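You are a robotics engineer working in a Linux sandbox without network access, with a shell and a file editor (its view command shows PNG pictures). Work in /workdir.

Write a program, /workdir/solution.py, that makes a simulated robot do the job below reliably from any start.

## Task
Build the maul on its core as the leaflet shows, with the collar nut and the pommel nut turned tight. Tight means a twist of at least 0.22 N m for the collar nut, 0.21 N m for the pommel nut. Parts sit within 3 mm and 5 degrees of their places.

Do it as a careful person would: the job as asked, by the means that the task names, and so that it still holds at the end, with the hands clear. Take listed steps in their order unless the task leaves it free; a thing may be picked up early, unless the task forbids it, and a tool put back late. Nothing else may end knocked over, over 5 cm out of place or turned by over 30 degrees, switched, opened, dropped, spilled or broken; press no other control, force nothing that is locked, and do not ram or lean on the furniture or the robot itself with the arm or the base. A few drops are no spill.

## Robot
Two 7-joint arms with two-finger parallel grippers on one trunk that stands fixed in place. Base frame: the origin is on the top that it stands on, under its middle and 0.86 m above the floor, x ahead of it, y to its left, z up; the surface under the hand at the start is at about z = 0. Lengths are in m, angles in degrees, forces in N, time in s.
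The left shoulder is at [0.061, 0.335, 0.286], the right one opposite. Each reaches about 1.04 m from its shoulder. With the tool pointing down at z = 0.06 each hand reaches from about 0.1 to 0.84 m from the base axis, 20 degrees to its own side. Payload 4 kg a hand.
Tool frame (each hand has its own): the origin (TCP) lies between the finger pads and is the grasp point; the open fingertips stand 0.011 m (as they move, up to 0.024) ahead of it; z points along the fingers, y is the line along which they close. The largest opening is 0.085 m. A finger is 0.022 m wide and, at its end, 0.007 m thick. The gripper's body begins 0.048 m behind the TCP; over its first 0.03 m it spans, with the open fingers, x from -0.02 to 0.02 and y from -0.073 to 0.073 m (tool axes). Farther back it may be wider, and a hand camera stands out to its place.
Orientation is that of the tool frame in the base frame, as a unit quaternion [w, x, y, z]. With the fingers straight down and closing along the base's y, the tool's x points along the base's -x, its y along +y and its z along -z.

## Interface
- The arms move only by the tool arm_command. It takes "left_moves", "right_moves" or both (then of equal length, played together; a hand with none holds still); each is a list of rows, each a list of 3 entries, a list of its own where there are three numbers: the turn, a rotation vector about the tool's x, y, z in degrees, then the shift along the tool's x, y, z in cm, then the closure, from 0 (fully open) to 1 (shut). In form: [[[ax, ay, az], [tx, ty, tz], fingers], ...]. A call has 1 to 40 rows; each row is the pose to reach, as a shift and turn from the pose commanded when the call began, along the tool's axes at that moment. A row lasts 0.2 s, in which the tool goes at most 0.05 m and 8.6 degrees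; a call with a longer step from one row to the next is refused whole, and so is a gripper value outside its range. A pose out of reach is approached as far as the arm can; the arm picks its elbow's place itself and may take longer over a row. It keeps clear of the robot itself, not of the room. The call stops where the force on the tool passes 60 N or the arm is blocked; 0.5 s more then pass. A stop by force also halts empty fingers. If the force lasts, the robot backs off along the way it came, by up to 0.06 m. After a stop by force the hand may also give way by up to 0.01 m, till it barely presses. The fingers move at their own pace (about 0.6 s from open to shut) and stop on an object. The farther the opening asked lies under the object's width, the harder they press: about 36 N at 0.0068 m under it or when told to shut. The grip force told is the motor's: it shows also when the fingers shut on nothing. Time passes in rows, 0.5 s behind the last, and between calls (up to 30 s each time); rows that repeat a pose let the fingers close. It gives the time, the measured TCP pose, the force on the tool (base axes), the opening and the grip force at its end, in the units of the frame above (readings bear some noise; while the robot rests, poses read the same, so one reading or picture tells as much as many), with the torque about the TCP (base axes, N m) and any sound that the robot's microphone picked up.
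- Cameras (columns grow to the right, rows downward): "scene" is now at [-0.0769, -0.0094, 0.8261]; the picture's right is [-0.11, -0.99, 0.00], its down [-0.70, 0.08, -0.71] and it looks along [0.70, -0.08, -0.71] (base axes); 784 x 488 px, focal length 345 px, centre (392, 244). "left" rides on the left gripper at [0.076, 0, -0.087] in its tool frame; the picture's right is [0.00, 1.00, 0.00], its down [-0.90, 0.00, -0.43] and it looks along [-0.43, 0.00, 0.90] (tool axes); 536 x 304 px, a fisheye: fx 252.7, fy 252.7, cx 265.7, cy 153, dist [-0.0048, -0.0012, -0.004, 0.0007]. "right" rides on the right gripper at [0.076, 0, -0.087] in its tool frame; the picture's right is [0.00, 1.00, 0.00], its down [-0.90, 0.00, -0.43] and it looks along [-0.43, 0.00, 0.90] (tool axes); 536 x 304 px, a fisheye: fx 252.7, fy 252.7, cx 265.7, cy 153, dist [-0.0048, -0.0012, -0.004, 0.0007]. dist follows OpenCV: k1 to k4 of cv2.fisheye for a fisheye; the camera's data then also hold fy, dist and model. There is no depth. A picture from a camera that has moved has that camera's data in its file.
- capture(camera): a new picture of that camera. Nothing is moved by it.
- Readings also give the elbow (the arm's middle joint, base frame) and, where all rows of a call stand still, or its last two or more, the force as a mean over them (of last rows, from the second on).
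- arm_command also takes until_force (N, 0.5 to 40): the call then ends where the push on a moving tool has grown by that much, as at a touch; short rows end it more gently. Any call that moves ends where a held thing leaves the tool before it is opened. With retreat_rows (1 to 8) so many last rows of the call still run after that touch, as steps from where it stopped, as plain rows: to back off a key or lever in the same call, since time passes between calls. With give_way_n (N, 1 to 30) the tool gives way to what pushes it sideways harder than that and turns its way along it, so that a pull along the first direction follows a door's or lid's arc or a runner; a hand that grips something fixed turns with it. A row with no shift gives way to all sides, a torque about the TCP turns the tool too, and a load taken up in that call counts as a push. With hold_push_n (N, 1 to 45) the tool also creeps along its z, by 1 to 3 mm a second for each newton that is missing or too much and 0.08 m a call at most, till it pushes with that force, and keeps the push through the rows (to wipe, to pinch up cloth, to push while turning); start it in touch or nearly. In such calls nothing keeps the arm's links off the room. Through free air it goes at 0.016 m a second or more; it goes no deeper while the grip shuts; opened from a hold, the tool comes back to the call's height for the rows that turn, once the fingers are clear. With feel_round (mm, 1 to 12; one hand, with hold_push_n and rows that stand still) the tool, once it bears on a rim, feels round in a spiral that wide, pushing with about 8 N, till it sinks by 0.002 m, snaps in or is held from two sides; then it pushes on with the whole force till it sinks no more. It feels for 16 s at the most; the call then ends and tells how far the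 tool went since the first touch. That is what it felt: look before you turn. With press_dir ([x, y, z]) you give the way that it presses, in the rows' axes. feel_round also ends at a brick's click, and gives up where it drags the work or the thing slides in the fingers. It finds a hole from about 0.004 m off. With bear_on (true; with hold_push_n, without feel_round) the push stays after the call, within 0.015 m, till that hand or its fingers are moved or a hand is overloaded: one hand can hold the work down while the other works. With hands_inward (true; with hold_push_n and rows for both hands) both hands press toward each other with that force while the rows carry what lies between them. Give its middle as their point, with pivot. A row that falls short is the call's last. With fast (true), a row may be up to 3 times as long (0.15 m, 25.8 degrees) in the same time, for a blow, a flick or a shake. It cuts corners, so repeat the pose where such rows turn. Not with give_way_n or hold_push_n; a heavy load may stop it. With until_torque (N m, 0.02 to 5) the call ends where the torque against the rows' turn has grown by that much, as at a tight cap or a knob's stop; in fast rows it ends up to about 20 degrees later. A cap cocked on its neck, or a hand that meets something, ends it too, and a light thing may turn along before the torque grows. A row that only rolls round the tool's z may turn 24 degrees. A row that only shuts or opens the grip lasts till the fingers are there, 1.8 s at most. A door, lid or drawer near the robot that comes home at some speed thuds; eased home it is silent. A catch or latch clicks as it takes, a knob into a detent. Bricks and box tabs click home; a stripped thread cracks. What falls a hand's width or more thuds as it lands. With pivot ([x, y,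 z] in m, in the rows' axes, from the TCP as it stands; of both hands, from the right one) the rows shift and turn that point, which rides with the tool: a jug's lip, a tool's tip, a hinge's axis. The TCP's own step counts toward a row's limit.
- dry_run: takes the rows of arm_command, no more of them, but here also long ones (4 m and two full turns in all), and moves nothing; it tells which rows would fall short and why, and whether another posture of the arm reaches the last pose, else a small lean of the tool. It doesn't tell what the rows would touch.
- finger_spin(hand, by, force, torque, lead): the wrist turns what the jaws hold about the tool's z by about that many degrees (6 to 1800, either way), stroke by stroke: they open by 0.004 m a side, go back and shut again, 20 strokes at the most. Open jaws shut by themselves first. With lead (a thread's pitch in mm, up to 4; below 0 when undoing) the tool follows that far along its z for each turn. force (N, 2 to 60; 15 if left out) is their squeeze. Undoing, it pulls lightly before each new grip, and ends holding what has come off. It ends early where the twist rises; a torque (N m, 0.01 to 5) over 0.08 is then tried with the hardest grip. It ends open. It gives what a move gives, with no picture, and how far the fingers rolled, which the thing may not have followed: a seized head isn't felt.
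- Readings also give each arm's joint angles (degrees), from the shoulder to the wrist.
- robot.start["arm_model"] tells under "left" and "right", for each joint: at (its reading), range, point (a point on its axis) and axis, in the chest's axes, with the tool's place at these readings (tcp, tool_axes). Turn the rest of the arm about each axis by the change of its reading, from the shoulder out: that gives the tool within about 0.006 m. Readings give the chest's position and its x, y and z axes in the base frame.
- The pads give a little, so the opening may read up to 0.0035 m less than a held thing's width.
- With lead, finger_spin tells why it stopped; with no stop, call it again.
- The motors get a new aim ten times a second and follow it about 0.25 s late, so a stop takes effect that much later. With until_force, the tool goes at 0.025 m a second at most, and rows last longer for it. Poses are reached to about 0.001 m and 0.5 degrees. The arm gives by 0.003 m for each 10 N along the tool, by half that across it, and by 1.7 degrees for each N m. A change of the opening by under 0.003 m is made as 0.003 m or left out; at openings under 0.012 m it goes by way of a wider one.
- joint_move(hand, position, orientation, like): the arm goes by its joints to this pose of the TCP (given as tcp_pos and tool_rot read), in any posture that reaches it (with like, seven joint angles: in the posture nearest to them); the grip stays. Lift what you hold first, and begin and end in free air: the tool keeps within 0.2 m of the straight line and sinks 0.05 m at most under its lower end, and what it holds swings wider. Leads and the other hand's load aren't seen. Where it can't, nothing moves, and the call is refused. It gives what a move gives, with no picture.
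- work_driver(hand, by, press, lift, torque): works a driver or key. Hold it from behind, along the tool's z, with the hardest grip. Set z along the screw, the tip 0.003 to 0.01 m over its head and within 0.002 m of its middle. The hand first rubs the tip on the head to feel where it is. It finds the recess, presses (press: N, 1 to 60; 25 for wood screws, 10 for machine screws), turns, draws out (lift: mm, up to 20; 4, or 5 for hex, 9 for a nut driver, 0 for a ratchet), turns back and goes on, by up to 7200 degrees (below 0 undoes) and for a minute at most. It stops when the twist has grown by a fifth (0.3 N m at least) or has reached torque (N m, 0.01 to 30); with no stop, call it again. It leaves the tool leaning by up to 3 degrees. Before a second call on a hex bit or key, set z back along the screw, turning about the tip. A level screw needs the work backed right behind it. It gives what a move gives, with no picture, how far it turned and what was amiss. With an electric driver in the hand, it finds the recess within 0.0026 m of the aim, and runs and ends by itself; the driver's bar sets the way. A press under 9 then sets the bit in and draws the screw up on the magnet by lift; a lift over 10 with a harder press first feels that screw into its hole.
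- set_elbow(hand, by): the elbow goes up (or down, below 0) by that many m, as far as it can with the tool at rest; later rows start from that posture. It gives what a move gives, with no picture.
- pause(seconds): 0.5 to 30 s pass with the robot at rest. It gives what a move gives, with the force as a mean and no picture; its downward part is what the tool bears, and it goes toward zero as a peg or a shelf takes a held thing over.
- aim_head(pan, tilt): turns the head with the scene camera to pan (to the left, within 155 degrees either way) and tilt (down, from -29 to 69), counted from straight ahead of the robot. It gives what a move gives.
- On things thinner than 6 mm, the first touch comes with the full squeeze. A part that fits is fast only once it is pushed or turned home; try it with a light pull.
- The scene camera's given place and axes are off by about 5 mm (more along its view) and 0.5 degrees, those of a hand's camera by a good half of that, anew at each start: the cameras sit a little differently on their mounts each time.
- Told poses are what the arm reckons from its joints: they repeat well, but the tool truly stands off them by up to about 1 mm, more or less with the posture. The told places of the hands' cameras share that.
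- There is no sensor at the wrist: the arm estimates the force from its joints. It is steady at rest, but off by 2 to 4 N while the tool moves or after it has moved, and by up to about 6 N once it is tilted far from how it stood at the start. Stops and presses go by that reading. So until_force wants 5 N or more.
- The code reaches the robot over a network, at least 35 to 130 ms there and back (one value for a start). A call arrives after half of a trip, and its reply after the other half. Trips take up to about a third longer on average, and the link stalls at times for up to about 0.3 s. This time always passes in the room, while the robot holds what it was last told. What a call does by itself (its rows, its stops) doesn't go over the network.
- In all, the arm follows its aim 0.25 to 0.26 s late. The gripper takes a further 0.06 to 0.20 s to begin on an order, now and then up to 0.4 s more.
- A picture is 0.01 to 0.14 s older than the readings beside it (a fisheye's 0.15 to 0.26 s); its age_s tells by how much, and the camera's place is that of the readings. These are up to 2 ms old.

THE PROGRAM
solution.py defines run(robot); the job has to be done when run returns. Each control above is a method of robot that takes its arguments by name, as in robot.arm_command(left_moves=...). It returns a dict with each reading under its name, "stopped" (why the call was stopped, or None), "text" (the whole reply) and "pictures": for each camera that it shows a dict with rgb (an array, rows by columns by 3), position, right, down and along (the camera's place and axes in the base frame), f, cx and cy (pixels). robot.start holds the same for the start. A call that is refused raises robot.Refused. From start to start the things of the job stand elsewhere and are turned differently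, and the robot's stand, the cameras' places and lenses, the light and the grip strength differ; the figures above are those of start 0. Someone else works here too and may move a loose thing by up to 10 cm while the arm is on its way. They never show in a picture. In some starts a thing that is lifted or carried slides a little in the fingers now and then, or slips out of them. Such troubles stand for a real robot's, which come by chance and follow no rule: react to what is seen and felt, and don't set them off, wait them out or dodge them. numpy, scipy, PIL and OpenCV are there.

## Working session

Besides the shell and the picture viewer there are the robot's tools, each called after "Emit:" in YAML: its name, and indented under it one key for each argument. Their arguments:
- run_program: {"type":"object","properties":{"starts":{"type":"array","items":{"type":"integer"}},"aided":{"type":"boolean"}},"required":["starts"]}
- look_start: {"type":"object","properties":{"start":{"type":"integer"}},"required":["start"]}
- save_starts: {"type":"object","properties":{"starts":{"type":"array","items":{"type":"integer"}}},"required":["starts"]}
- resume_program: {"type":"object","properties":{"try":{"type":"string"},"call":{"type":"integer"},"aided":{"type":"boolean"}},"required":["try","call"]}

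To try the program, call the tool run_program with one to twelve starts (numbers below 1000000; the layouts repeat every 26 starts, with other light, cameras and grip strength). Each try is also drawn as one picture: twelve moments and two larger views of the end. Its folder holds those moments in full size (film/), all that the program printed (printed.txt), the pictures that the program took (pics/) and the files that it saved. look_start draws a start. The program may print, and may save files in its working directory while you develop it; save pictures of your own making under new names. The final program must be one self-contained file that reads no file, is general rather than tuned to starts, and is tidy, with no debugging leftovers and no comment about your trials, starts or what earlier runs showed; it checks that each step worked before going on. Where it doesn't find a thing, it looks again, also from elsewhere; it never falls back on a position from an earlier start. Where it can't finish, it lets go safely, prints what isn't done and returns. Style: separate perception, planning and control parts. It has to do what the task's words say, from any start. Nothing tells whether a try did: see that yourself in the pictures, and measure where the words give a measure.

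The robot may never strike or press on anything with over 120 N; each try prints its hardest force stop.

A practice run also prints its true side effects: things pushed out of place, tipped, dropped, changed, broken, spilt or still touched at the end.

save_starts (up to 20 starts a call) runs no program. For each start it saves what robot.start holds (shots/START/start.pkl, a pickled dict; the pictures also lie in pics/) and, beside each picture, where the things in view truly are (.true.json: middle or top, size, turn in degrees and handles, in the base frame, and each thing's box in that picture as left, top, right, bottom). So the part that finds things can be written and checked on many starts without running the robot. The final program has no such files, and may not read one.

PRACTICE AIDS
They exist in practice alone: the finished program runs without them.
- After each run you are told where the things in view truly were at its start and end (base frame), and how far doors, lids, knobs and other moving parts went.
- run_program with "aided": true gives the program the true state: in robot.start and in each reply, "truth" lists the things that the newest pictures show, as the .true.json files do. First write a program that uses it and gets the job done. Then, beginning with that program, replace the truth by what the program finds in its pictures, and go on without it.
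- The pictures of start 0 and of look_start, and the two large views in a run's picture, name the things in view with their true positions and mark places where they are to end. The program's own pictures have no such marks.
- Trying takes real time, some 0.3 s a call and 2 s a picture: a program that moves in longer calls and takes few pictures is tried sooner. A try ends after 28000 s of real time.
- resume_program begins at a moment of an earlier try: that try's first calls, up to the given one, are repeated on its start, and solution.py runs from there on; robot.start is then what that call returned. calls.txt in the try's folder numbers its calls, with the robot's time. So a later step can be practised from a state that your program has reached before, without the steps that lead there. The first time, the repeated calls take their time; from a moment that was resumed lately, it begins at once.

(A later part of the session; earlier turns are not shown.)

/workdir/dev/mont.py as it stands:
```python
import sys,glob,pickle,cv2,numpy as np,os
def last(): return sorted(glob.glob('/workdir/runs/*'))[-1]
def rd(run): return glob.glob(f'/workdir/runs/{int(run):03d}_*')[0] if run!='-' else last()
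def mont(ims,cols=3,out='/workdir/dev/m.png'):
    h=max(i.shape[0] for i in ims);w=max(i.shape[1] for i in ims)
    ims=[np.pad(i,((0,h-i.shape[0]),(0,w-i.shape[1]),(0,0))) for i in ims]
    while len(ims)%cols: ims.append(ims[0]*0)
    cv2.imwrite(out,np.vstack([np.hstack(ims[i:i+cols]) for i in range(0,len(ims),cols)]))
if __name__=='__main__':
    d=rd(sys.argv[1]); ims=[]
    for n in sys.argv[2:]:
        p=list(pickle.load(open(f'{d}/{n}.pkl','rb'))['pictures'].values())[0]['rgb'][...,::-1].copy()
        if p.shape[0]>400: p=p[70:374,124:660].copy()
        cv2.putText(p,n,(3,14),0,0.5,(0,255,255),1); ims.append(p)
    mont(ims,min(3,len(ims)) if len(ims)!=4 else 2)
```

```bash
cd /workdir; cat src/e_job.py | head -c 29000
```

```text
# ======================================================================================
# The job
# ======================================================================================

TRIES = 14
TIGHT = 0.22  # N m
SURPLUS = 0.7  # N m; the gauge is coarse, so its readings have to pass TIGHT by this much in all
FORK = 0.021  # the opening with which the fingers straddle the rod
PROBES = np.vstack([np.zeros(3), circle(0.0019)[::10], circle(0.0036)[::5]])


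class OutOfReach(Setback):
    """A hand can't find or can't take a part."""


class CoreMoved(Setback):
    """The core isn't where it was."""


class Job:
    def __init__(self, robot):
        link = Link(robot)
        self.left, self.right = Hand(link, LEFT), Hand(link, RIGHT)
        self.core = Core()
        self.leaflet = None
        self.sightings = {LEFT: [], RIGHT: []}  # as each hand's camera saw them
        self.grasps = []  # those tried on the present part

    def other(self, hand):
        return self.right if hand is self.left else self.left

    @property
    def fallen(self):
        """The kind that has been handled and so may lie any way up, or None."""
        return self.core.missing[0] if self.grasps else None

    def build(self):
        self.get_ready()
        for kind in HEAD + [COLLAR_NUT]:
            self.mount(self.right, kind)
        self.screw_home(self.left, COLLAR_NUT)
        for kind in GRIP:
            self.mount(self.left, kind)
        for kind in (POMMEL_WASHER, POMMEL_NUT):
            self.mount(self.right, kind)
        self.screw_home(self.right, POMMEL_NUT)

    # ---- Getting about

    def obstacles(self, hand, near=None):
        """All that a hand has to keep clear of, but for what lies at the place near."""
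        other = self.other(hand)
        things = [sighting.body for sighting in self.sightings[LEFT] + self.sightings[RIGHT]]
        if self.core.place is not None:
            things += self.core.bodies(self.core.place)
        things = [body for body in things if near is None or level_distance(body.place, near) > 0.015]
        return things + [other.shape().to_base(other.pose)] + ([self.leaflet] if self.leaflet else [])

    def travel(self, hand, goal):
        hand.follow(plan_route(hand.side, hand.pose, goal, hand.shape(), self.obstacles(hand)))
        hand.raise_elbow()

    def park(self, hand):
        self.travel(hand, rest_pose(hand.side, hand.posture))

    def work_from(self, hand, posture):
        if not hand.is_in(posture):
            self.park(hand)
            hand.take_posture(posture)

    def watch(self, hand, low=False):
        """Brings a hand to where its camera sees the core from the side: all of it, or the head from close by."""
        self.work_from(hand, "beside")
        z, away, pitch = (0.115, 0.06, 82) if low else (0.195, 0.085, 90)
        goal = side_pose(hand.side, self.core.at(z), away, pitch)
        if np.linalg.norm(hand.pose.place - goal.place) > 0.008:
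            self.travel(hand, goal)

    def fork_pose(self, hand, z):
        return side_pose(hand.side, self.core.at(z), 0.015)

    @staticmethod
    def back_off(hand, way=0.065):
        hand.move(hand.pose.shifted(-way * hand.pose.axes[:, 2]))

    # ---- Looking

    def view_of(self, hand, picture, pose):
        view, other = View(picture, pose.axes @ hand.mount_error), self.other(hand)
        view.hide_balls(hand_shape(hand.width, fingers_only=True).to_base(pose))
        if other.posture == "beside":
            view.hide_balls(other.shape().to_base(other.pose))
        return view

    def look(self, hand, pose=None):
        if pose:
            self.travel(hand, pose)
        return self.view_of(hand, hand.picture(), hand.pose)

    def get_ready(self):
        """Calibrates the cameras on the open fingers and finds leaflet, core and parts."""
        hands = (self.right, self.left)
        for hand in hands:
            hand.move(hand.pose.shifted(UP * max(0.36 - hand.pose.place[2], 0)))
            hand.take_posture("above")
        for round_number in range(3):
            views = {}
            for hand in hands:
                shots = []
                for pose in plan_survey(hand.side, round_number):
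                    hand.move(pose)
                    shots.append((hand.picture(), hand.pose))
                hand.move(rest_pose(hand.side, "above"))
                hand.mount_error = mount_error([View(picture).seen_from(pose) for picture, pose in shots])
                views[hand] = [self.view_of(hand, *shot) for shot in shots]
            self.leaflet = find_leaflet(views[self.left] + views[self.right])
            self.core.place = find_core(views[self.left] + views[self.right], self.core)
            if self.leaflet and self.core.place is not None:
                for hand in hands:
                    self.note_parts(hand, views[hand])
                return
        raise Setback("the core or the leaflet wasn't found")

    def note_parts(self, hand, views):
        def is_free(spot):
            return not self.leaflet.covers(spot) and level_distance(spot, self.core.place) > 0.035

        self.sightings[hand.side] = find_loose(views, self.core.missing, is_free, self.fallen)

    def survey(self, hand, round_number):
        """Looks round anew: for the core if the hand holds a part, else for the loose parts."""
        self.park(self.other(hand))
        self.work_from(hand, "above")
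        views = [self.look(hand, pose) for pose in plan_survey(hand.side, round_number)]
        if not hand.held:
            self.note_parts(hand, views)
        elif (place := find_core(views, self.core)) is not None:
            self.core.place = place

    def forget(self, place):
        for sightings in self.sightings.values():
            sightings[:] = [sighting for sighting in sightings if level_distance(sighting.body.place, place) > 0.015]

    def inspect(self, hand, kind):
        """A part of this kind, confirmed and measured from close by, with the views of it."""
        sightings, examined = self.sightings[hand.side], {}
        for _ in range(4):
            sighting = likeliest(kind, sightings, self.core.missing)
            if sighting is None:
                break
            if sighting in examined:
                return sighting.bodies[kind], examined[sighting]
            spot = sighting.bodies[kind].place
            poses = plan_close_views(hand.side, spot, self.obstacles(hand))
            poses.sort(key=lambda pose: level_distance(pose.place, hand.pose.place))
            views = [self.look(hand, pose) for pose in poses]
            self.forget(spot)
            close = Sighting(spot, self.core.missing, views, self.fallen)
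            if close.merit < SURE:
                break
            sightings.append(close)
            examined[close] = views
            if close.merits.get(kind) == close.merit:
                return close.body, views
        raise OutOfReach("none is where one was expected")

    def locate_tip(self, hand, heading):
        """Measures the rod's tip from just behind it, and gives the views."""
        views = [self.look(hand, pose) for pose in plan_tip_views(hand.side, hand.held, self.core, heading)]
        found = fit_upright(self.core.bodies(self.core.place)[-1:], views, (0.003, 0.003, 0.0007))
        if found.share < CHANCE:
            raise CoreMoved("the rod isn't where it was")
        self.core.place = self.core.at(0) + at_height(found.place, 0)
        return views

    @staticmethod
    def locate_held(hand, views, side_view=None):
        part = find_held(hand.held.to_base(hand.pose), views, side_view)
        if part is None:
            raise Setback("it can't be made out in the fingers")
        hand.held = part.to_local(hand.pose)

    def side_view(self, watcher, low=False):
        """The watching hand's view, shifted so that it shows the rod where that is known to be."""
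        self.watch(watcher, low)
        view = self.look(watcher)
        upper = self.core.bodies(self.core.place)[-2 if self.core.top > 0.19 else -1:]
        found = fit_upright(upper, [view], (0.003, 0, 0 if low else 0.0007))
        return view.moved(view.pose.shifted(-found.place))

    def gap_under(self, watcher, kind, expected=0.0):
        """How far the newest part stands above the stack, or None if it isn't on the rod."""
        for low in (self.core.top < ROD_STEP, False):
            gap = find_on_rod(kind, self.core, self.side_view(watcher, low), expected)
            if gap is not None:
                return gap
        return None

    # ---- Picking up and setting down

    def choose_grasp(self, hand, part):
        obstacles = self.obstacles(hand, part.place)
        grasp = (part.tilt < TOPPLED and plan_grasp(hand.side, part, self.core, obstacles, self.grasps)
                 or plan_rescue(hand.side, part, obstacles, self.grasps))
        if not grasp:
            raise OutOfReach(f"the {hand.name} hand can't get at it")
        return grasp

    def pick(self, hand, kind):
        hand.open()
        part, views = self.inspect(hand, kind)
        grasp = self.choose_grasp(hand, part)
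        clear = kind.height if part.tilt < TOPPLED else kind.radius + 0.012
        self.travel(hand, grasp.pose.shifted(grasp.way_out * (clear + 0.025)))
        view = self.look(hand)
        if view.shows(part.place, 0.005) and fit_body(part, [view], 0.0015, 3).share < SURE:
            raise Setback("it has been moved")
        found = fit_body(part, views + [view], 0.001, 5)
        part = Body(kind, found.place, found.axis if angle_between(found.axis, UP) > 5 else UP)
        grasp = self.choose_grasp(hand, part)
        hand.opening = grasp.opening
        self.travel(hand, grasp.pose.shifted(grasp.way_out * (clear + 0.006)))
        self.take(hand, part, grasp)
        self.locate_held(hand, [self.look(hand)])

    def take(self, hand, part, grasp):
        """Feels down to the grasp, shuts the fingers and lifts them."""
        kind = part.kind
        hand.open(grasp.opening)
        self.grasps.append(grasp.pose)
        beyond = 0.002 if kind.wall < 0.008 else 0.0
        if hand.feel(grasp.pose.shifted(-grasp.way_out * beyond)):
            hand.move(hand.pose.shifted(UP * (fingertip(kind.width) - fingertip(grasp.opening) + 0.0005)))
        askew = abs(part.axis @ grasp.pose.axes[:, 1]) > ASKEW
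        gripped = hand.shut_on(kind) or askew and hand.grip > kind.height / 2
        if gripped:
            seen = part.to_local(hand.pose)
            hand.held = Body(kind, seen.place * [1, 0, 1], seen.axis if askew else unit(seen.axis * [1, 0, 1]))
            self.forget(part.place)
        else:
            hand.open(grasp.opening)
        hand.move(pulled_in(hand.side, hand.pose.shifted(UP * 0.06)), step=0.015)
        if not gripped:
            raise Setback("the fingers missed it")

    def set_down(self, hand):
        """Puts the held part on the bench, as upright as its hold allows."""
        pose = plan_set_down(hand.side, hand.pose, hand.held, self.core, self.obstacles(hand)) or self.grasps[-1]
        above, opening = pulled_in(hand.side, pose.shifted(UP * 0.05)), hand.held.kind.width + 0.014
        try:
            self.travel(hand, above)
            hand.feel(pose.shifted(-UP * (BOARD_TOP + 0.005)), step=0.002)
        except Slip as slip:
            print(f"On the way back, {slip}.")
        hand.open(opening)
        self.travel(hand, above)

    # ---- Putting parts on the rod

    def mount(self, hand, kind):
        """Fetches a part and puts it on the rod, where a nut is left resting on its thread."""
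        self.grasps, setbacks = [], Counter()
        self.work_from(hand, "above")
        self.watch(self.other(hand))
        for attempt in range(TRIES):
            try:
                if attempt:
                    self.survey(hand, attempt - 1)
                if not hand.held:
                    self.pick(hand, kind)
                self.thread_on(hand, self.other(hand))
            except Setback as setback:
                print(f"{kind.name}: {setback}")
                setbacks[type(setback)] += 1
                hand = self.recover(hand, setback, setbacks[type(setback)])
                continue
            if self.bring_down(self.other(hand), kind):
                return
            print(f"{kind.name}: it isn't on the rod")
        raise Setback(f"the {kind.name} couldn't be put on")

    def recover(self, hand, setback, count):
        """Gets ready for another try after the count-th setback of a sort, and gives the hand for it."""
        if isinstance(setback, Blocked):
            if count > 1:
                raise setback
            self.grasps.insert(0, hand.pose)
        if isinstance(setback, CoreMoved) and count % 4:
            return hand
        if hand.held:
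            self.set_down(hand)
        hand.open()
        return self.other(hand) if isinstance(setback, OutOfReach) and count % 2 == 0 else hand

    def line_up(self, hand, helper):
        """Measures rod and held part, and gives the pose in which that part stands on the rod's tip."""
        heading = mounting_heading(hand.side, hand.held, self.core, stretch=0.008)
        if heading is None:
            raise Setback("it has to be taken anew")
        views = self.locate_tip(hand, heading)
        self.locate_held(hand, views, self.side_view(helper))
        return upright_pose(hand.held, self.core.at(ROD_TIP), heading)

    def thread_on(self, hand, helper):
        """Feels the held part onto the rod and lets go; the helper's fingers catch the parts of the head."""
        kind, core = hand.held.kind, self.core
        for probes in (PROBES[:7], PROBES):
            tip = self.line_up(hand, helper)
            hand.move(tip.shifted(UP * 0.012))
            if self.enter(hand, tip, probes):
                break
            hand.move(tip.shifted(UP * 0.015))
        else:
            raise Setback("it doesn't go onto the rod")
        if core.top < ROD_STEP and hand.held:
            helper.opening = FORK
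            helper.move(self.fork_pose(helper, 0.19), step=0.02)
        hand.open(kind.width + 0.012)
        hand.move(tip.shifted(UP * (kind.height + 0.005 if kind is POMMEL_NUT else 0.015)))
        self.back_off(hand)
        if helper.opening == FORK:
            self.ease_over_step(helper, kind)

    def enter(self, hand, tip, probes):
        """Tells whether the held part went over the rod's tip at one of the probes, or slipped out there."""
        kind, core = hand.held.kind, self.core
        try:
            if kind is POMMEL_NUT:
                return self.cap(hand, tip, probes)
            if not any(hand.sound(tip.shifted(probe), 0.012) > 0.009 for probe in probes):
                return False
            depth = 0.03 if core.top < ROD_STEP else min(0.05, ROD_TIP - core.top - 0.003)
            hand.feel(Pose(at_height(hand.pose.place, tip.place[2] - depth), tip.axes), step=0.004, force=10)
        except Slip:
            print(f"{kind.name}: it slipped out over the rod")
        return True

    def cap(self, hand, tip, probes):
        """Turns the pommel nut on where it sinks deeper than its rim does, and tells whether it did."""
        rim = hand.sound(tip.shifted(0.0045 * tip.axes[:, 1]), 0.009)
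        if not any(hand.sound(tip.shifted(probe), 0.009) > rim + 0.0014 for probe in probes):
            return False
        centre = hand.held.to_base(hand.pose).place
        sweep, _ = plan_sweep(hand.side, hand.pose, centre, hand.shape(), self.obstacles(hand, centre))
        hand.follow(arc(hand.pose.shifted(-UP * 0.002), centre, 0, sweep), until_torque=0.3)
        return True

    def ease_over_step(self, helper, kind):
        """Lowers a part on the helper's fingers; a shrinking circle centres it so that it passes the step."""
        above, below, lowest = (self.fork_pose(helper, max(ROD_STEP - down, self.core.top + PAD_HALF + spare))
                                for down, spare in ((0.007, 0.003), (0.016, 0.002), (0.021, 0.001)))
        helper.move(above, step=0.015)
        helper.follow(helix(above, (0.0035, 0), (0, 0)) + above.steps_to(below, 0.003))
        helper.opening = kind.width + 0.016
        helper.follow([lowest] * 4, loaded=True)
        self.leave_rod(helper)

    def leave_rod(self, helper):
        self.back_off(helper, 0.045)
        helper.open()

    def bring_down(self, helper, kind):
        """Sees to it that a part on the rod lies on the stack, or a nut on its thread; tells whether one is there."""
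        core = self.core
        for _ in range(4):
            gap = self.gap_under(helper, kind, THREADS[kind].length if kind in THREADS else 0.0)
            if gap is None:
                return False
            if kind in THREADS and gap < THREADS[kind].length + 0.007:
                return True
            if gap < 0.006:
                core.stack.append(kind)
                return True
            print(f"{kind.name}: it hangs on the rod")
            self.rub_down(helper, core.top + gap + kind.height, core.top + kind.height)
        raise Setback(f"the {kind.name} doesn't slide down")

    def rub_down(self, helper, top, seated_top):
        """Rubs a hanging part from above till it comes free, and pushes it on past the thread."""
        touch = self.fork_pose(helper, top + PAD_HALF)
        above = touch.shifted(UP * 0.008)
        helper.opening = FORK
        helper.move(above.shifted(-0.05 * above.axes[:, 2]))
        helper.settle(above)
        lowest = self.fork_pose(helper, max(seated_top, ROD_STEP - 0.012) + PAD_HALF)
        if helper.feel(lowest):
            helper.wriggle_down(helper.pose, 0.002)
            helper.feel(lowest)
        helper.move(helper.pose.shifted(UP * 0.005))
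        self.leave_rod(helper)

    # ---- Screwing

    def screw_home(self, hand, kind):
        """Turns a nut down and tight while the other hand holds the head, and checks that it is on its seat."""
        holder = self.other(hand)
        self.work_from(hand, "beside" if kind is COLLAR_NUT else "above")
        gap, tight = THREADS[kind].length, False
        for attempt in range(4):
            try:
                self.hold_head(holder)
                pose = self.reach_nut(hand, kind, gap)
                if attempt:
                    self.reseat(hand, kind, pose, cocked=tight)
                tight = self.run_down(hand, holder, kind, pose, 360 * gap / THREADS[kind].pitch)
                hand.follow(arc(pose, self.core.place, hand.angle_from(pose), 0))
            except Setback as setback:
                print(f"{kind.name}: {setback}")
                tight = False
            for one, held in ((hand, kind), (holder, RAWHIDE)):
                one.open(held.width + 0.02)
                self.back_off(one)
                one.open()
            gap = self.gap_under(holder, kind)
            if gap is None:
                raise Setback(f"the {kind.name} isn't on the rod")
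            if tight and gap < 0.004:
                self.core.stack.append(kind)
                return
            print(f"{kind.name}: it isn't home yet")
        raise Setback(f"the {kind.name} doesn't get tight on its seat")

    def hold_head(self, hand):
        self.watch(hand)
        hand.open()
        hold = side_pose(hand.side, self.core.at(0.065), 0.004, pitch=70)
        hand.move(hold.shifted(-0.06 * hold.axes[:, 2]))
        hand.settle(hold)
        if not hand.shut_on(RAWHIDE):
            raise Setback("the head can't be held")

    def reach_nut(self, hand, kind, gap):
        """Measures the nut and puts the open fingers round it; gives that pose."""
        core = self.core
        if kind is COLLAR_NUT:
            local, height, axes = [0, 0, 0.015], core.top + 0.017, tool_axes(-75 * hand.side, 60)
        else:
            local, height, axes = [-0.003, 0, 0.019], core.top + 0.011, tool_axes(heading_to(hand.side, core.place), 30)
        hand.open(kind.width + 0.009)
        pose = Pose.placing(local, core.at(height), axes)
        views = [self.look(hand, pose.shifted(axes @ [0, across, -0.04])) for across in (-0.025, 0.025)]
        found = fit_body(Body.standing(kind, core.place, core.top + gap), views, (0.001, 0.001, 0.002))
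        if found.share > SURE:
            core.place = at_height(found.place, 0)
        pose = Pose.placing(local, core.at(height), axes)
        hand.move(pose.shifted(-0.035 * axes[:, 2]))
        hand.settle(pose)
        return pose

    def reseat(self, hand, kind, pose, cocked):
        """Turns a cocked nut back, and wriggles the nut down onto its thread."""
        sweep = plan_sweep(hand.side, pose, self.core.place, hand.shape(), self.obstacles(hand, self.core.place))
        for _ in range(4 * cocked):
            self.regrip(hand, kind, pose, sweep[0])
            hand.follow(arc(pose, self.core.place, *sweep), loaded=True)
        self.regrip(hand, kind, pose, 0)
        hand.wriggle_down(pose, 0.0015)
        hand.open(kind.width + 0.009)

    def regrip(self, hand, kind, pose, angle):
        """Swings the open fingers round the nut to this angle from the pose and shuts them."""
        hand.follow(arc(pose, self.core.place, hand.angle_from(pose), angle), loaded=True)
        hand.raise_elbow()
        if np.linalg.norm(hand.pose.place - hand.aim.place) > 0.0008:
            hand.move(hand.aim)
        if not hand.shut_on(kind):
            raise Setback("the fingers missed it")

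    def run_down(self, hand, holder, kind, pose, to_go):
        """Turns the nut stroke by stroke to its seat, about to_go degrees away; tells whether it got tight.

        Near the seat, or where the nut resists, it goes by small steps, and the holder's give tells the twist.
        """
        centre, pressed = self.core.place, pose.shifted(-UP * 0.0015)
        last, first = plan_sweep(hand.side, pose, centre, hand.shape(), self.obstacles(hand, centre))
        if first - last < 20:
            raise Setback("there is no room to turn it")
        surplus = 0.0
        while to_go > -900 and surplus < SURPLUS:
            unloaded = holder.pose
            self.regrip(hand, kind, pose, first)
            to_go -= first - last
            if to_go > 250:
                hand.follow(arc(pressed, centre, first, last), loaded=True, until_torque=0.35)
            for angle in np.arange(hand.angle_from(pose) - 4, last, -4):
                hand.move(orbit(pressed, centre, angle), loaded=True)
                surplus += max(holder.twist_since(unloaded) - TIGHT, 0)
                if surplus >= SURPLUS:
                    break
            hand.open(kind.width + 0.009)
        return surplus >= SURPLUS

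    def withdraw(self):
        """Lets go of everything and takes the hands clear."""
        for hand in (self.right, self.left):
            if hand.held:
                self.set_down(hand)
            if hand.posture:
                self.park(hand)


def run(robot):
    job = Job(robot)
    try:
        job.build()
        print("The maul is built and both nuts are tight.")
    except Setback as setback:
        print(f"Stopped: {setback}. Not done: {', '.join(kind.name for kind in job.core.missing)}.")
    try:
        job.withdraw()
    except Setback as setback:
        print(f"The hands couldn't be taken clear: {setback}.")
```

```bash
cd /workdir; cat src/e_job.py | tail -c +29001; cd dev; cat mk.py; cat hook.py; cat x5.py x6.py; cat t17.py
```

```text
"""mk.py [final | STOP [try step]]"""
import sys,glob,pickle,base64
s=''.join(open(f).read() for f in sorted(glob.glob('/workdir/src/[a-e]_*.py')))
a=sys.argv[1:]
if a[:1]!=['final']:
    s+=open('/workdir/dev/hook.py').read()+f"STOP={a[0] if a else 99}\nRESUME=None\n"
    if len(a)>2:
        b=open(f'/workdir/runs/{a[1]}/state{int(a[2]):02d}.pkl','rb').read(); print('resume at call',pickle.loads(b)['n'])
        s+=f"RESUME=pickle.loads(base64.b64decode({base64.b64encode(b)!r}))\n"
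    if len(a) in (2,4): s+=open(a[-1]).read()
compile(s,'s','exec'); open('/workdir/solution.py','w').write(s)


# ---------------- DEV HOOKS
import pickle, time, base64, traceback, sys, zlib
np.set_printoptions(suppress=True, linewidth=220, precision=2)
_L = open('log.txt', 'w')
class _S: verbose = 0; sh = []; n = 0; truth = []; job = None; pic = 0; t = 0; all = {}
def log(*a): print(f'[{_S.n} {_S.t:.0f}]', *a, file=_L, flush=True)
_print = print
def _true(place, name=None):
    c = [t for t in _S.truth if name is None or t['name'] == name]
    return min(c, key=lambda t: np.linalg.norm(t['centre'] - place), default=None)
def _cmp(b):
    t = _true(b.place, b.kind.name); tl = math.degrees(math.acos(min(1, b.axis[2])))
    return f"{b.kind.name} {b.place*1e3} tilt {tl:.1f}" + (f" ERR {(b.place - t['centre'])*1e3} ttilt {t['tilt']}" if t else '')
_call = Link.call
def call(self, control, **k):
    if control == 'set_elbow': _q = np.round(self.readings[k['hand'] + '_joint angles']); _p = self.readings[k['hand'] + '_tcp_pos']
    r = _call(self, control, **k); _S.n += 1; _S.t = self.readings['time']
    if r.get('truth'): _S.truth = r['truth']
    ex = [l for l in r['text'].split('\n') if not l.startswith(('time', 'left_', 'right_', 'chest', 'head p', 'left joints', 'right joints'))]
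    if control == 'set_elbow': log('   elbow', k['hand'], _q, np.round(self.readings[k['hand'] + '_joint angles']), 'tcp moved', (np.array(self.readings[k['hand'] + '_tcp_pos']) - _p) * 1e3)
    if ex and control not in ('capture', 'pause'): log('   *', control, [x for x in k if 'moves' in x or 'until' in x], ' | '.join(ex).replace("the force on the tool changed by as much as was asked; the commanded pose now lies on the row's line, as far along as the tool got", 'TOUCH')[:200])
    c = _true(np.zeros(3), 'maul core') if r.get('truth') else None
    if c and (_S.verbose or 2 <= c['tilt'] < 60):
        near = [f"{t['name']} {np.array(t['centre'])*1e3} {t['tilt']}" for t in _S.truth if t is not c and level_distance(t['centre'], c['centre']) < 0.03][-2:]
        log('   CORE', control, np.array(c['centre']) * 1e3, 'tilt', c['tilt'], near if _S.verbose else '')
    return r
Link.call = call
def wrap(owner, name, after=None, before=None):
    f = getattr(owner, name) if owner else globals()[name]
    def g(*a, **k):
        if before: before(*a, **k)
        r = f(*a, **k)
        if after: after(r, *a, **k)
        return r
    setattr(owner, name, g) if owner else globals().__setitem__(name, g)
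def _view(v, job, hand, picture, pose):
    _S.pic += 1; v.id = _S.pic
    who = [f.name for f in traceback.extract_stack() if f.name not in ('g', 'look', '_view', '<listcomp>')][-2:]
    o = job.other(hand)
    d = dict(pic=picture, tool=tuple(pose), mount=hand.mount_error, width=hand.width, truth=_S.truth, who=who, side=hand.side, clear=np.packbits(v.clear > 0), n=_S.n,
             other=(tuple(o.pose), o.width, o.posture), core=job.core.place, stack=len(job.core.stack), held=[h.held and (h.held.kind.name, h.held.place, h.held.axis) for h in (hand, o)])
    pickle.dump(d, open(f'v{_S.pic:03d}.pkl', 'wb'))
wrap(Job, 'view_of', _view)
def _fit(r, body, views, *a, **k):
    who = sys._getframe(2).f_code.co_name
    if who in ('fit_at', 'turned') or who == '<genexpr>': _S.sh.append(r.share)
    if who in ('pick', 'reach_nut'): log(' ', who, [getattr(v, 'id', 0) for v in views], f'{r.share:.2f}', _cmp(Body(body.kind, r.place, r.axis)), 'moved', (r.place - body.place) * 1e3)
wrap(None, 'fit_body', _fit)
def _fu(r, bodies, views, *a):
    who = sys._getframe(2).f_code.co_name; t = _true(np.zeros(3), 'maul core')
    if who in ('locate_tip', 'side_view'): log(' ', who, [getattr(v, 'id', 0) for v in views], f'{r.share:.2f}', r.place * 1e3, 'ERR', t and (bodies[-1].place + r.place - t['centre'])[:2] * 1e3, t and t['tilt'])
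wrap(None, 'fit_upright', _fu)
def _pg(r, side, part, *a):
    if r:
        h = part.to_local(r.pose); log('  grasp pitch', round(math.degrees(math.atan2(h.axis[0], -h.axis[2]))), 'head', round(math.degrees(math.atan2(r.pose.axes[1, 0], r.pose.axes[0, 0]))), 'foot', h.foot * 1e3)
wrap(None, 'plan_grasp', _pg); wrap(None, 'plan_rescue', lambda r, *a: (log('  PRINT rescue', bool(r)), _pg(r, *a)))
wrap(None, 'plan_set_down', lambda r, s, st, held, *a: log('  set_down', r and _cmp(held.to_base(r))))
wrap(Job, 'inspect', lambda r, *a: log('  inspect', [v.id for v in r[1]], _cmp(r[0])))
wrap(Hand, 'feel', lambda r, h, pose, **k: log('  feel', h.name, r, 'off', (h.pose.place - pose.place) * 1e3, 'F', h.reading('force'), h.held and _cmp(h.held.to_base(h.pose))))
wrap(Hand, 'shut_on', lambda r, h, kind: log('  shut', h.name, r, h.width, h.reading('grip_force'), 'q', h.reading('joint angles').round()))
def _hr(r, kind, core, w, e):
    t = _true(core.at(core.top + 0.03), kind.name); log('  gap', r and round(r * 1e3, 1), 'true', t and f"{(t['foot_top_z'][0] - core.top) * 1e3:.0f} tilt {t['tilt']} {(t['centre'] - core.place)[:2] * 1e3}", 'view', w.id, 'shares', np.array([_S.sh[-1], max(_S.sh[:-1], default=0)])); _S.sh=[]
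wrap(None, 'find_on_rod', _hr)
def _fh(r, e, v, s=None): log('  locate_held', [x.id for x in (s, *v) if x], np.array(_S.sh[:3]), r and _cmp(r), 'moved', r and (r.place - e.place) * 1e3, r and round(angle_between(r.axis, e.axis))); _S.sh = []
wrap(None, 'find_held', _fh)
def _rel(name):
    j = _S.job; n = _true(j.core.at(.2), name); c = _true(j.core.at(.2), 'maul core')
    return n and c and f"rel {(n['yaw'] - c['yaw']) % 360} core {c['yaw']} {c['tilt']} z {n['foot_top_z'][0]} {n['tilt']}"
def _tw(r, h, u):
    j = _S.job; o = j.other(h)
    if _S.tw != _S.n: log(f"  twist {r:.2f} T {-h.reading('ft_torque')[2]:.2f} turner T {o.reading('ft_torque')[2]:.2f} give {o.angle_from(o.aim):.2f} w {o.width}", _rel(j.core.missing[0].name))
    _S.tw = _S.n
_S.tw = 0
wrap(Hand, 'twist_since', _tw)
wrap(Job, 'run_down', lambda r, j, h, o, k, *a: log('  run_down', r, _rel(k.name)))
wrap(Job, 'withdraw', None, lambda j: j.core.place is not None and log('  FINAL collar', _rel('collar nut'), 'pommel', _rel('pommel nut')))
wrap(Hand, 'sound', lambda r, h, pose, *a: log('  sound', h.name, round(r * 1e3, 1), 'off', (h.pose.place - pose.place) * 1e3, 'F', h.reading('force'), h.held and _cmp(h.held.to_base(h.pose))))
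wrap(Hand, 'is_in', lambda r, h, p: r or h.posture != p or log('  PRINT flipped', h.name, p, h.reading('joint angles')))
wrap(Hand, 'swing_to', lambda r, h, *a: r or log('  PRINT swing refused', h.name, a, h.reading('joint angles')))
_KINDS = {k.name: k for k in LEAFLET_ORDER + [CORE_BASE]}
def _pb(b): return (b.kind.name, b.place, b.axis)
def _ub(t): return Body(_KINDS[t[0]], t[1], t[2])
def _state(job):
    return dict(n=_S.n, core=job.core.place, stack=len(job.core.stack), leaflet=(tuple(job.leaflet.foot), job.leaflet.half_width),
        hands=[(h.opening, h.posture, h.mount_error) for h in (job.left, job.right)],
        sight={s: [([_pb(b) for b in x.bodies.values()], {k.name: m for k, m in x.merits.items()}) for x in v] for s, v in job.sightings.items()})
def _restore(job, d):
    job.core.place = d['core']; job.core.stack = [CORE_BASE] + LEAFLET_ORDER[:d['stack'] - 1]; job.leaflet = Leaflet(Pose(*d['leaflet'][0]), d['leaflet'][1]); _S.n = d['n']
    for h, x in zip((job.left, job.right), d['hands']): h.opening, h.posture, h.mount_error = x
    for s, v in d['sight'].items():
        for bodies, merits in v:
            x = Sighting(None, [], []); x.bodies = {_KINDS[b[0]]: _ub(b) for b in bodies}; x.merits = {_KINDS[k]: m for k, m in merits.items()}; x.merit = max(merits.values()); job.sightings[s].append(x)
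_S.step = 0
def stepper(name):
    f = getattr(Job, name)
    def g(job, *a):
        _S.job = job; _S.step += 1
        if RESUME and _S.step < RESUME['step']: return
        if RESUME and _S.step == RESUME['step']: _restore(job, RESUME)
        if _S.step > STOP: raise Setback('dev stop')
        if _S.step > 1: pickle.dump(dict(_state(job), step=_S.step), open(f'state{_S.step:02d}.pkl', 'wb'))
        log('STEP', _S.step, name, a and a[1].name, time.strftime('%H:%M:%S'))
        return f(job, *a)
    setattr(Job, name, g)
for _n in ('get_ready', 'mount', 'screw_home'): stepper(_n)
def print(*a, **k):
    _print(*a, **k)
    if not k: log('PRINT', *a)
_run = run
def run(robot):
    try: _run(robot)
    except Exception: log('CRASH', traceback.format_exc()); _print('CRASH')
    log('END', time.strftime('%H:%M:%S'))

_lt = Job.locate_tip; _dropped = set()
def _locate_tip(job, hand, heading):
    kind = hand.held.kind
    if kind in (RAWHIDE, COLLAR_NUT, POMMEL_NUT, RED, POMMEL_WASHER) and kind.name not in _dropped and (kind is not RAWHIDE or len(job.core.stack) == 3):
        _dropped.add(kind.name); rnd = np.random.default_rng(int(hand.pose.place[0] * 1e6))
        if kind in (RAWHIDE, POMMEL_NUT, COLLAR_NUT) or rnd.random() < 0.5:
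            aside = about_up(heading) @ [-kind.radius - 0.016, 0.02 * hand.side, 0]
            steps = plan_route(hand.side, hand.pose, upright_pose(hand.held, job.core.at(ROD_TIP + 0.015) + aside, heading), hand.shape(), job.obstacles(hand))
            k = rnd.integers(min(4, len(steps) - 1), min(len(steps), 10)); o = hand.pose; held = hand.held; steps += steps[-1:] * 2
            hand.link.call('arm_command', **{f'{hand.name}_moves': [[o.turn_to(s).tolist(), (100 * o.to_local(s.place)).tolist(), 1.0 if i < k - 1 else 1 - (kind.width + 0.004) / WIDE] for i, s in enumerate(steps)]})
            hand.aim = hand.pose; hand.held = None; hand.opening = 0.0
            log('DROP', kind.name, k, len(steps) - 2, held.to_base(steps[k]).place * 1e3)
            raise Slip('injected drop')
    return _lt(job, hand, heading)
Job.locate_tip = _locate_tip

_to = Job.thread_on
def _thread_on(job, hand, helper):
    if hand.held.kind is not POMMEL_NUT: return _to(job, hand, helper)
    job.line_up(hand, helper); print('pommel ready'); job.set_down(hand); _S.skip = True
Job.thread_on = _thread_on
_bd = Job.bring_down
Job.bring_down = lambda job, h, kind: kind is POMMEL_NUT or _bd(job, h, kind)
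Job.fallen = property(lambda job: _S.kind if job.grasps else None)
def _build(job):
    job.get_ready()
    for kind in HEAD + [COLLAR_NUT]:
        _S.kind = kind; job.mount(job.right, kind)
    job.core.stack.append(COLLAR_NUT); _S.kind = POMMEL_NUT
    for i in range(2):
        _dropped.discard(POMMEL_NUT.name)
        if i: job.survey(job.right, 0)
        job.mount(job.right, POMMEL_NUT)
    raise Setback('dev')
Job.build = _build
from off import *
import re
for blk in open('lst.txt').read().split('== ')[1:]:
    B=[];core=Core()
    K={k.name:k for k in LEAFLET_ORDER}
    for l in blk.split('\n')[1:]:
        m=re.match(r'\s+([a-z ]+) (\[.*?\]) (\[.*?\]) (\S+) (\S+)',l)
        if not m: continue
        c=np.array(eval(m[2]))
        if 'core' in m[1]: core.place=c
        elif m[1] in K: B.append((Body(K[m[1]],c,UP),float(m[5])))
    out=[]
    for side in (LEFT,RIGHT):
        P=[(b,t) for b,t in B if (b.kind in GRIP)==(side==LEFT)]
        mid=(np.max([b.place for b,t in P],0)+np.min([b.place for b,t in P],0))/2
        for b,t in P:
            d=b.place-mid; d=np.eye(3)[np.argmax(abs(d[:2]))]*np.sign(d[np.argmax(abs(d[:2]))]); b.axis=UP*math.cos(math.radians(t))+d*math.sin(math.radians(t))
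        for b,t in P:
            fixed=core.bodies(core.place)+[Leaflet(Pose(core.at(0)-[.15,0,0],np.eye(3)),.25),hand_shape(WIDE).to_base(side_pose(-side,core.at(.195),.085))]
            obs=[o for o,_ in B if o is not b]+fixed
            g=plan_grasp(side,b,core,obs); v=plan_close_views(side,b.place,obs+[b])
            sep=level_distance(*[p.to_base([.076,0,-.087]) for p in v]) if v else 0
            if g is None: out.append(f'NONE {b.kind.name} {b.place} {b.axis} core {core.place}'); continue
            h=b.to_local(g.pose); p=math.degrees(math.atan2(h.axis[0],-h.axis[2])); ov=b.kind.wall-(h.foot[2]-fingertip(b.kind.width))/-h.axis[2]
            if not at_ease(side,g.pose) or ov<0.0022 or sep<0.1: out.append(f'{at_ease(side,g.pose)} {b.kind.name[:8]} t{t:.0f} p{p:.0f} ov{ov*1e3:.1f} sep{sep:.2f}')
    out and print(blk.split()[0],out)
```

```bash
cd /workdir/dev; time python3 t17.py 2>&1 | cut -c1-260 | tail -30; cat off.py; cat t33.py; cat sl; cat lv.py
```

```text
0 ['False head was t16 p15 ov5.6 sep0.20']
1 ['False pommel w t25 p0 ov5.6 sep0.20']
4 ['False red grip t26 p35 ov4.6 sep0.20']
14 ['False pink gri t25 p10 ov11.0 sep0.20', 'False collar n t16 p15 ov12.0 sep0.20']
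15 ['False pommel w t19 p15 ov2.5 sep0.21']
16 ['False collar n t19 p15 ov11.6 sep0.20']
18 ['False head was t13 p10 ov5.6 sep0.20']
20 ['False collar n t18 p15 ov12.0 sep0.20']
24 ['False pommel w t16 p10 ov5.3 sep0.20']
import sys,types,pickle,glob,os,time
from mont import mont
for f in sorted(glob.glob('/workdir/src/[abc]_*.py')): exec(compile(open(f).read(),f,'exec'))
np.set_printoptions(suppress=True,linewidth=200,precision=1,sign=" ",floatmode="fixed",legacy='1.25')
from dat import ST,load,draw
def in_tool(v,t): return v.moved(Pose(t.to_local(v.eye),t.axes.T@v.pose.axes))
def views(s):
    D,T=load(s); V={}
    for h in 'rl':
        off=mount_error([in_tool(View(D[h+n]['pic']),Pose(*D[h+n]['tool'])) for n in ('s0','s1','s2')])
        for n,d in D.items():
            if n[0]==h:
                t=Pose(*d['tool']); V[n]=v=View(d['pic'],t.axes@off); v.tool=t; v.hide_balls(hand_shape(WIDE,True).to_base(t))
    return V,T
from lv import *
def ctx(run,ns,kind,step):
    vs=[lv(run,n) for n in ns]; core=vs[0].core; d=pickle.load(open(f'../runs/{run}/state{step:02d}.pkl','rb'))
    lf=Leaflet(Pose(*d['leaflet'][0]),d['leaflet'][1]); return vs,core,lf,d
if __name__=='__main__':
  for run,ns,kind,step,spot in (('024_start58',(80,81),POMMEL_NUT,7,[.685,-.015]),('024_start53',(113,114),POMMEL_NUT,8,[.567,-.111]),('024_start60',(53,54),COLLAR_NUT,6,[.666,-.155]),('024_start59',(53,54),COLLAR_NUT,6,[.587,-.159])):
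    vs,core,lf,d=ctx(run,ns,kind,step); part=Sighting(np.r_[spot,0],[kind],vs,kind).body
    obs=core.bodies(core.place)+[lf]; t=time.time()
    g=part.tilt<TOPPLED and plan_grasp(RIGHT,part,core,obs) or plan_rescue(RIGHT,part,obs)
    print(run,'dist',level_distance(part.place,core.place),'bear',bearing(core.place-part.place),part.tilt,time.time()-t)
    if g:
        h=part.to_local(g.pose); print('  z',g.pose.axes[:,2],'skew',h.axis[1],'open',g.opening,'gap',clearance(hand_shape(g.opening),[g.pose],obs))
        p=plan_set_down(RIGHT,g.pose.shifted(UP*.06),h,core,obs); print('  down',p and (h.to_base(p).tilt,p.place*1e3))
  for ns in ((89,90,91),(94,95,96)):
    vs,core,lf,d=ctx('024_start54',ns,POMMEL_NUT,8); print([v.d['who'][-1] for v in vs]); true=np.array([.687,-.1145,.0235])
    sp=round_spots(vs,0.02,(0.014,0.016,0.018,0.025,0.027,0.029)); print('nearest spot',min(level_distance(s,true) for s in sp))
    S=find_loose(vs,core.missing,lambda s: not lf.covers(s) and level_distance(s,core.place)>.035,POMMEL_NUT)
    for s in S:
        if s.merits.get(POMMEL_NUT,0)>.15: print('  ',s.bodies[POMMEL_NUT].place*1e3,{k.name:round(m,2) for k,m in s.merits.items() if m>.1})
    s=Sighting(true+[-.004,-.003,0],core.missing,[v for v in vs if unit(v.eye-true)[2]>.7 and v.shows(true)],POMMEL_NUT); print('  hint',{k.name:round(m,2) for k,m in s.merits.items()})
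#!/usr/bin/env bash
# sl run step pattern
awk "/STEP $2 /,/STEP $(($2+1)) /" /workdir/runs/$1/log.txt | grep -E "${3:-.}" | sed -E 's/ (yellow|red|blue|green|pink) grip ring| rawhide ring| (pommel|head|collar) (washer|nut)//; s/ +/ /g; s/\[ /[/g; s/ \]/]/g' | cut -c1-${4:-170}
from off import *
KINDS={k.name:k for k in LEAFLET_ORDER}
def lv(run,n):
    d=pickle.load(open(f'/workdir/runs/{run}/v{n:03d}.pkl' if isinstance(n,int) else n,'rb')); t=Pose(*d['tool'])
    v=View(d['pic'],t.axes@d['mount']); v.hide_balls(hand_shape(d['width'],True).to_base(t)) 
    v.clear=np.unpackbits(d['clear']).reshape(v.clear.shape).astype(np.float32); v.d=d; v.tool=t
    v.core=Core(); v.core.place=d['core']; v.core.stack+=LEAFLET_ORDER[:d['stack']-1]
    v.held=[h and Body(KINDS[h[0]],h[1],h[2]).to_base(p) for h,p in zip(d['held'],(t,Pose(*d['other'][0])))]
    return v
if __name__=='__main__':
    ims=[]; run=sys.argv[1]
    for a in sys.argv[2:]:
        if '_' in a: run=a; continue
        v=lv(run,int(a)); p=v.rgb[...,::-1].copy(); p[cv2.morphologyEx(v.clear,cv2.MORPH_GRADIENT,np.ones((2,2)))>0]=(255,0,255)
        cv2.putText(p,f"{run} {a} {v.d['who'][-1]}",(3,14),0,0.5,(0,255,255),1); ims.append(p)
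    mont(ims,min(3,len(ims)) if len(ims)!=4 else 2)
real	2m7.859s
user	2m7.948s
sys	0m0.064s
```

```bash
cd /workdir; cp -r src src_v4; python3 dev/mk.py final; wc solution.py; tail -5 solution.py; awk 'length>120' solution.py | wc -l; sync
```

```text
 1586  8191 71862 solution.py
        print(f"Stopped: {setback}. Not done: {', '.join(kind.name for kind in job.core.missing)}.")
    try:
        job.withdraw()
    except Setback as setback:
        print(f"The hands couldn't be taken clear: {setback}.")
0
```

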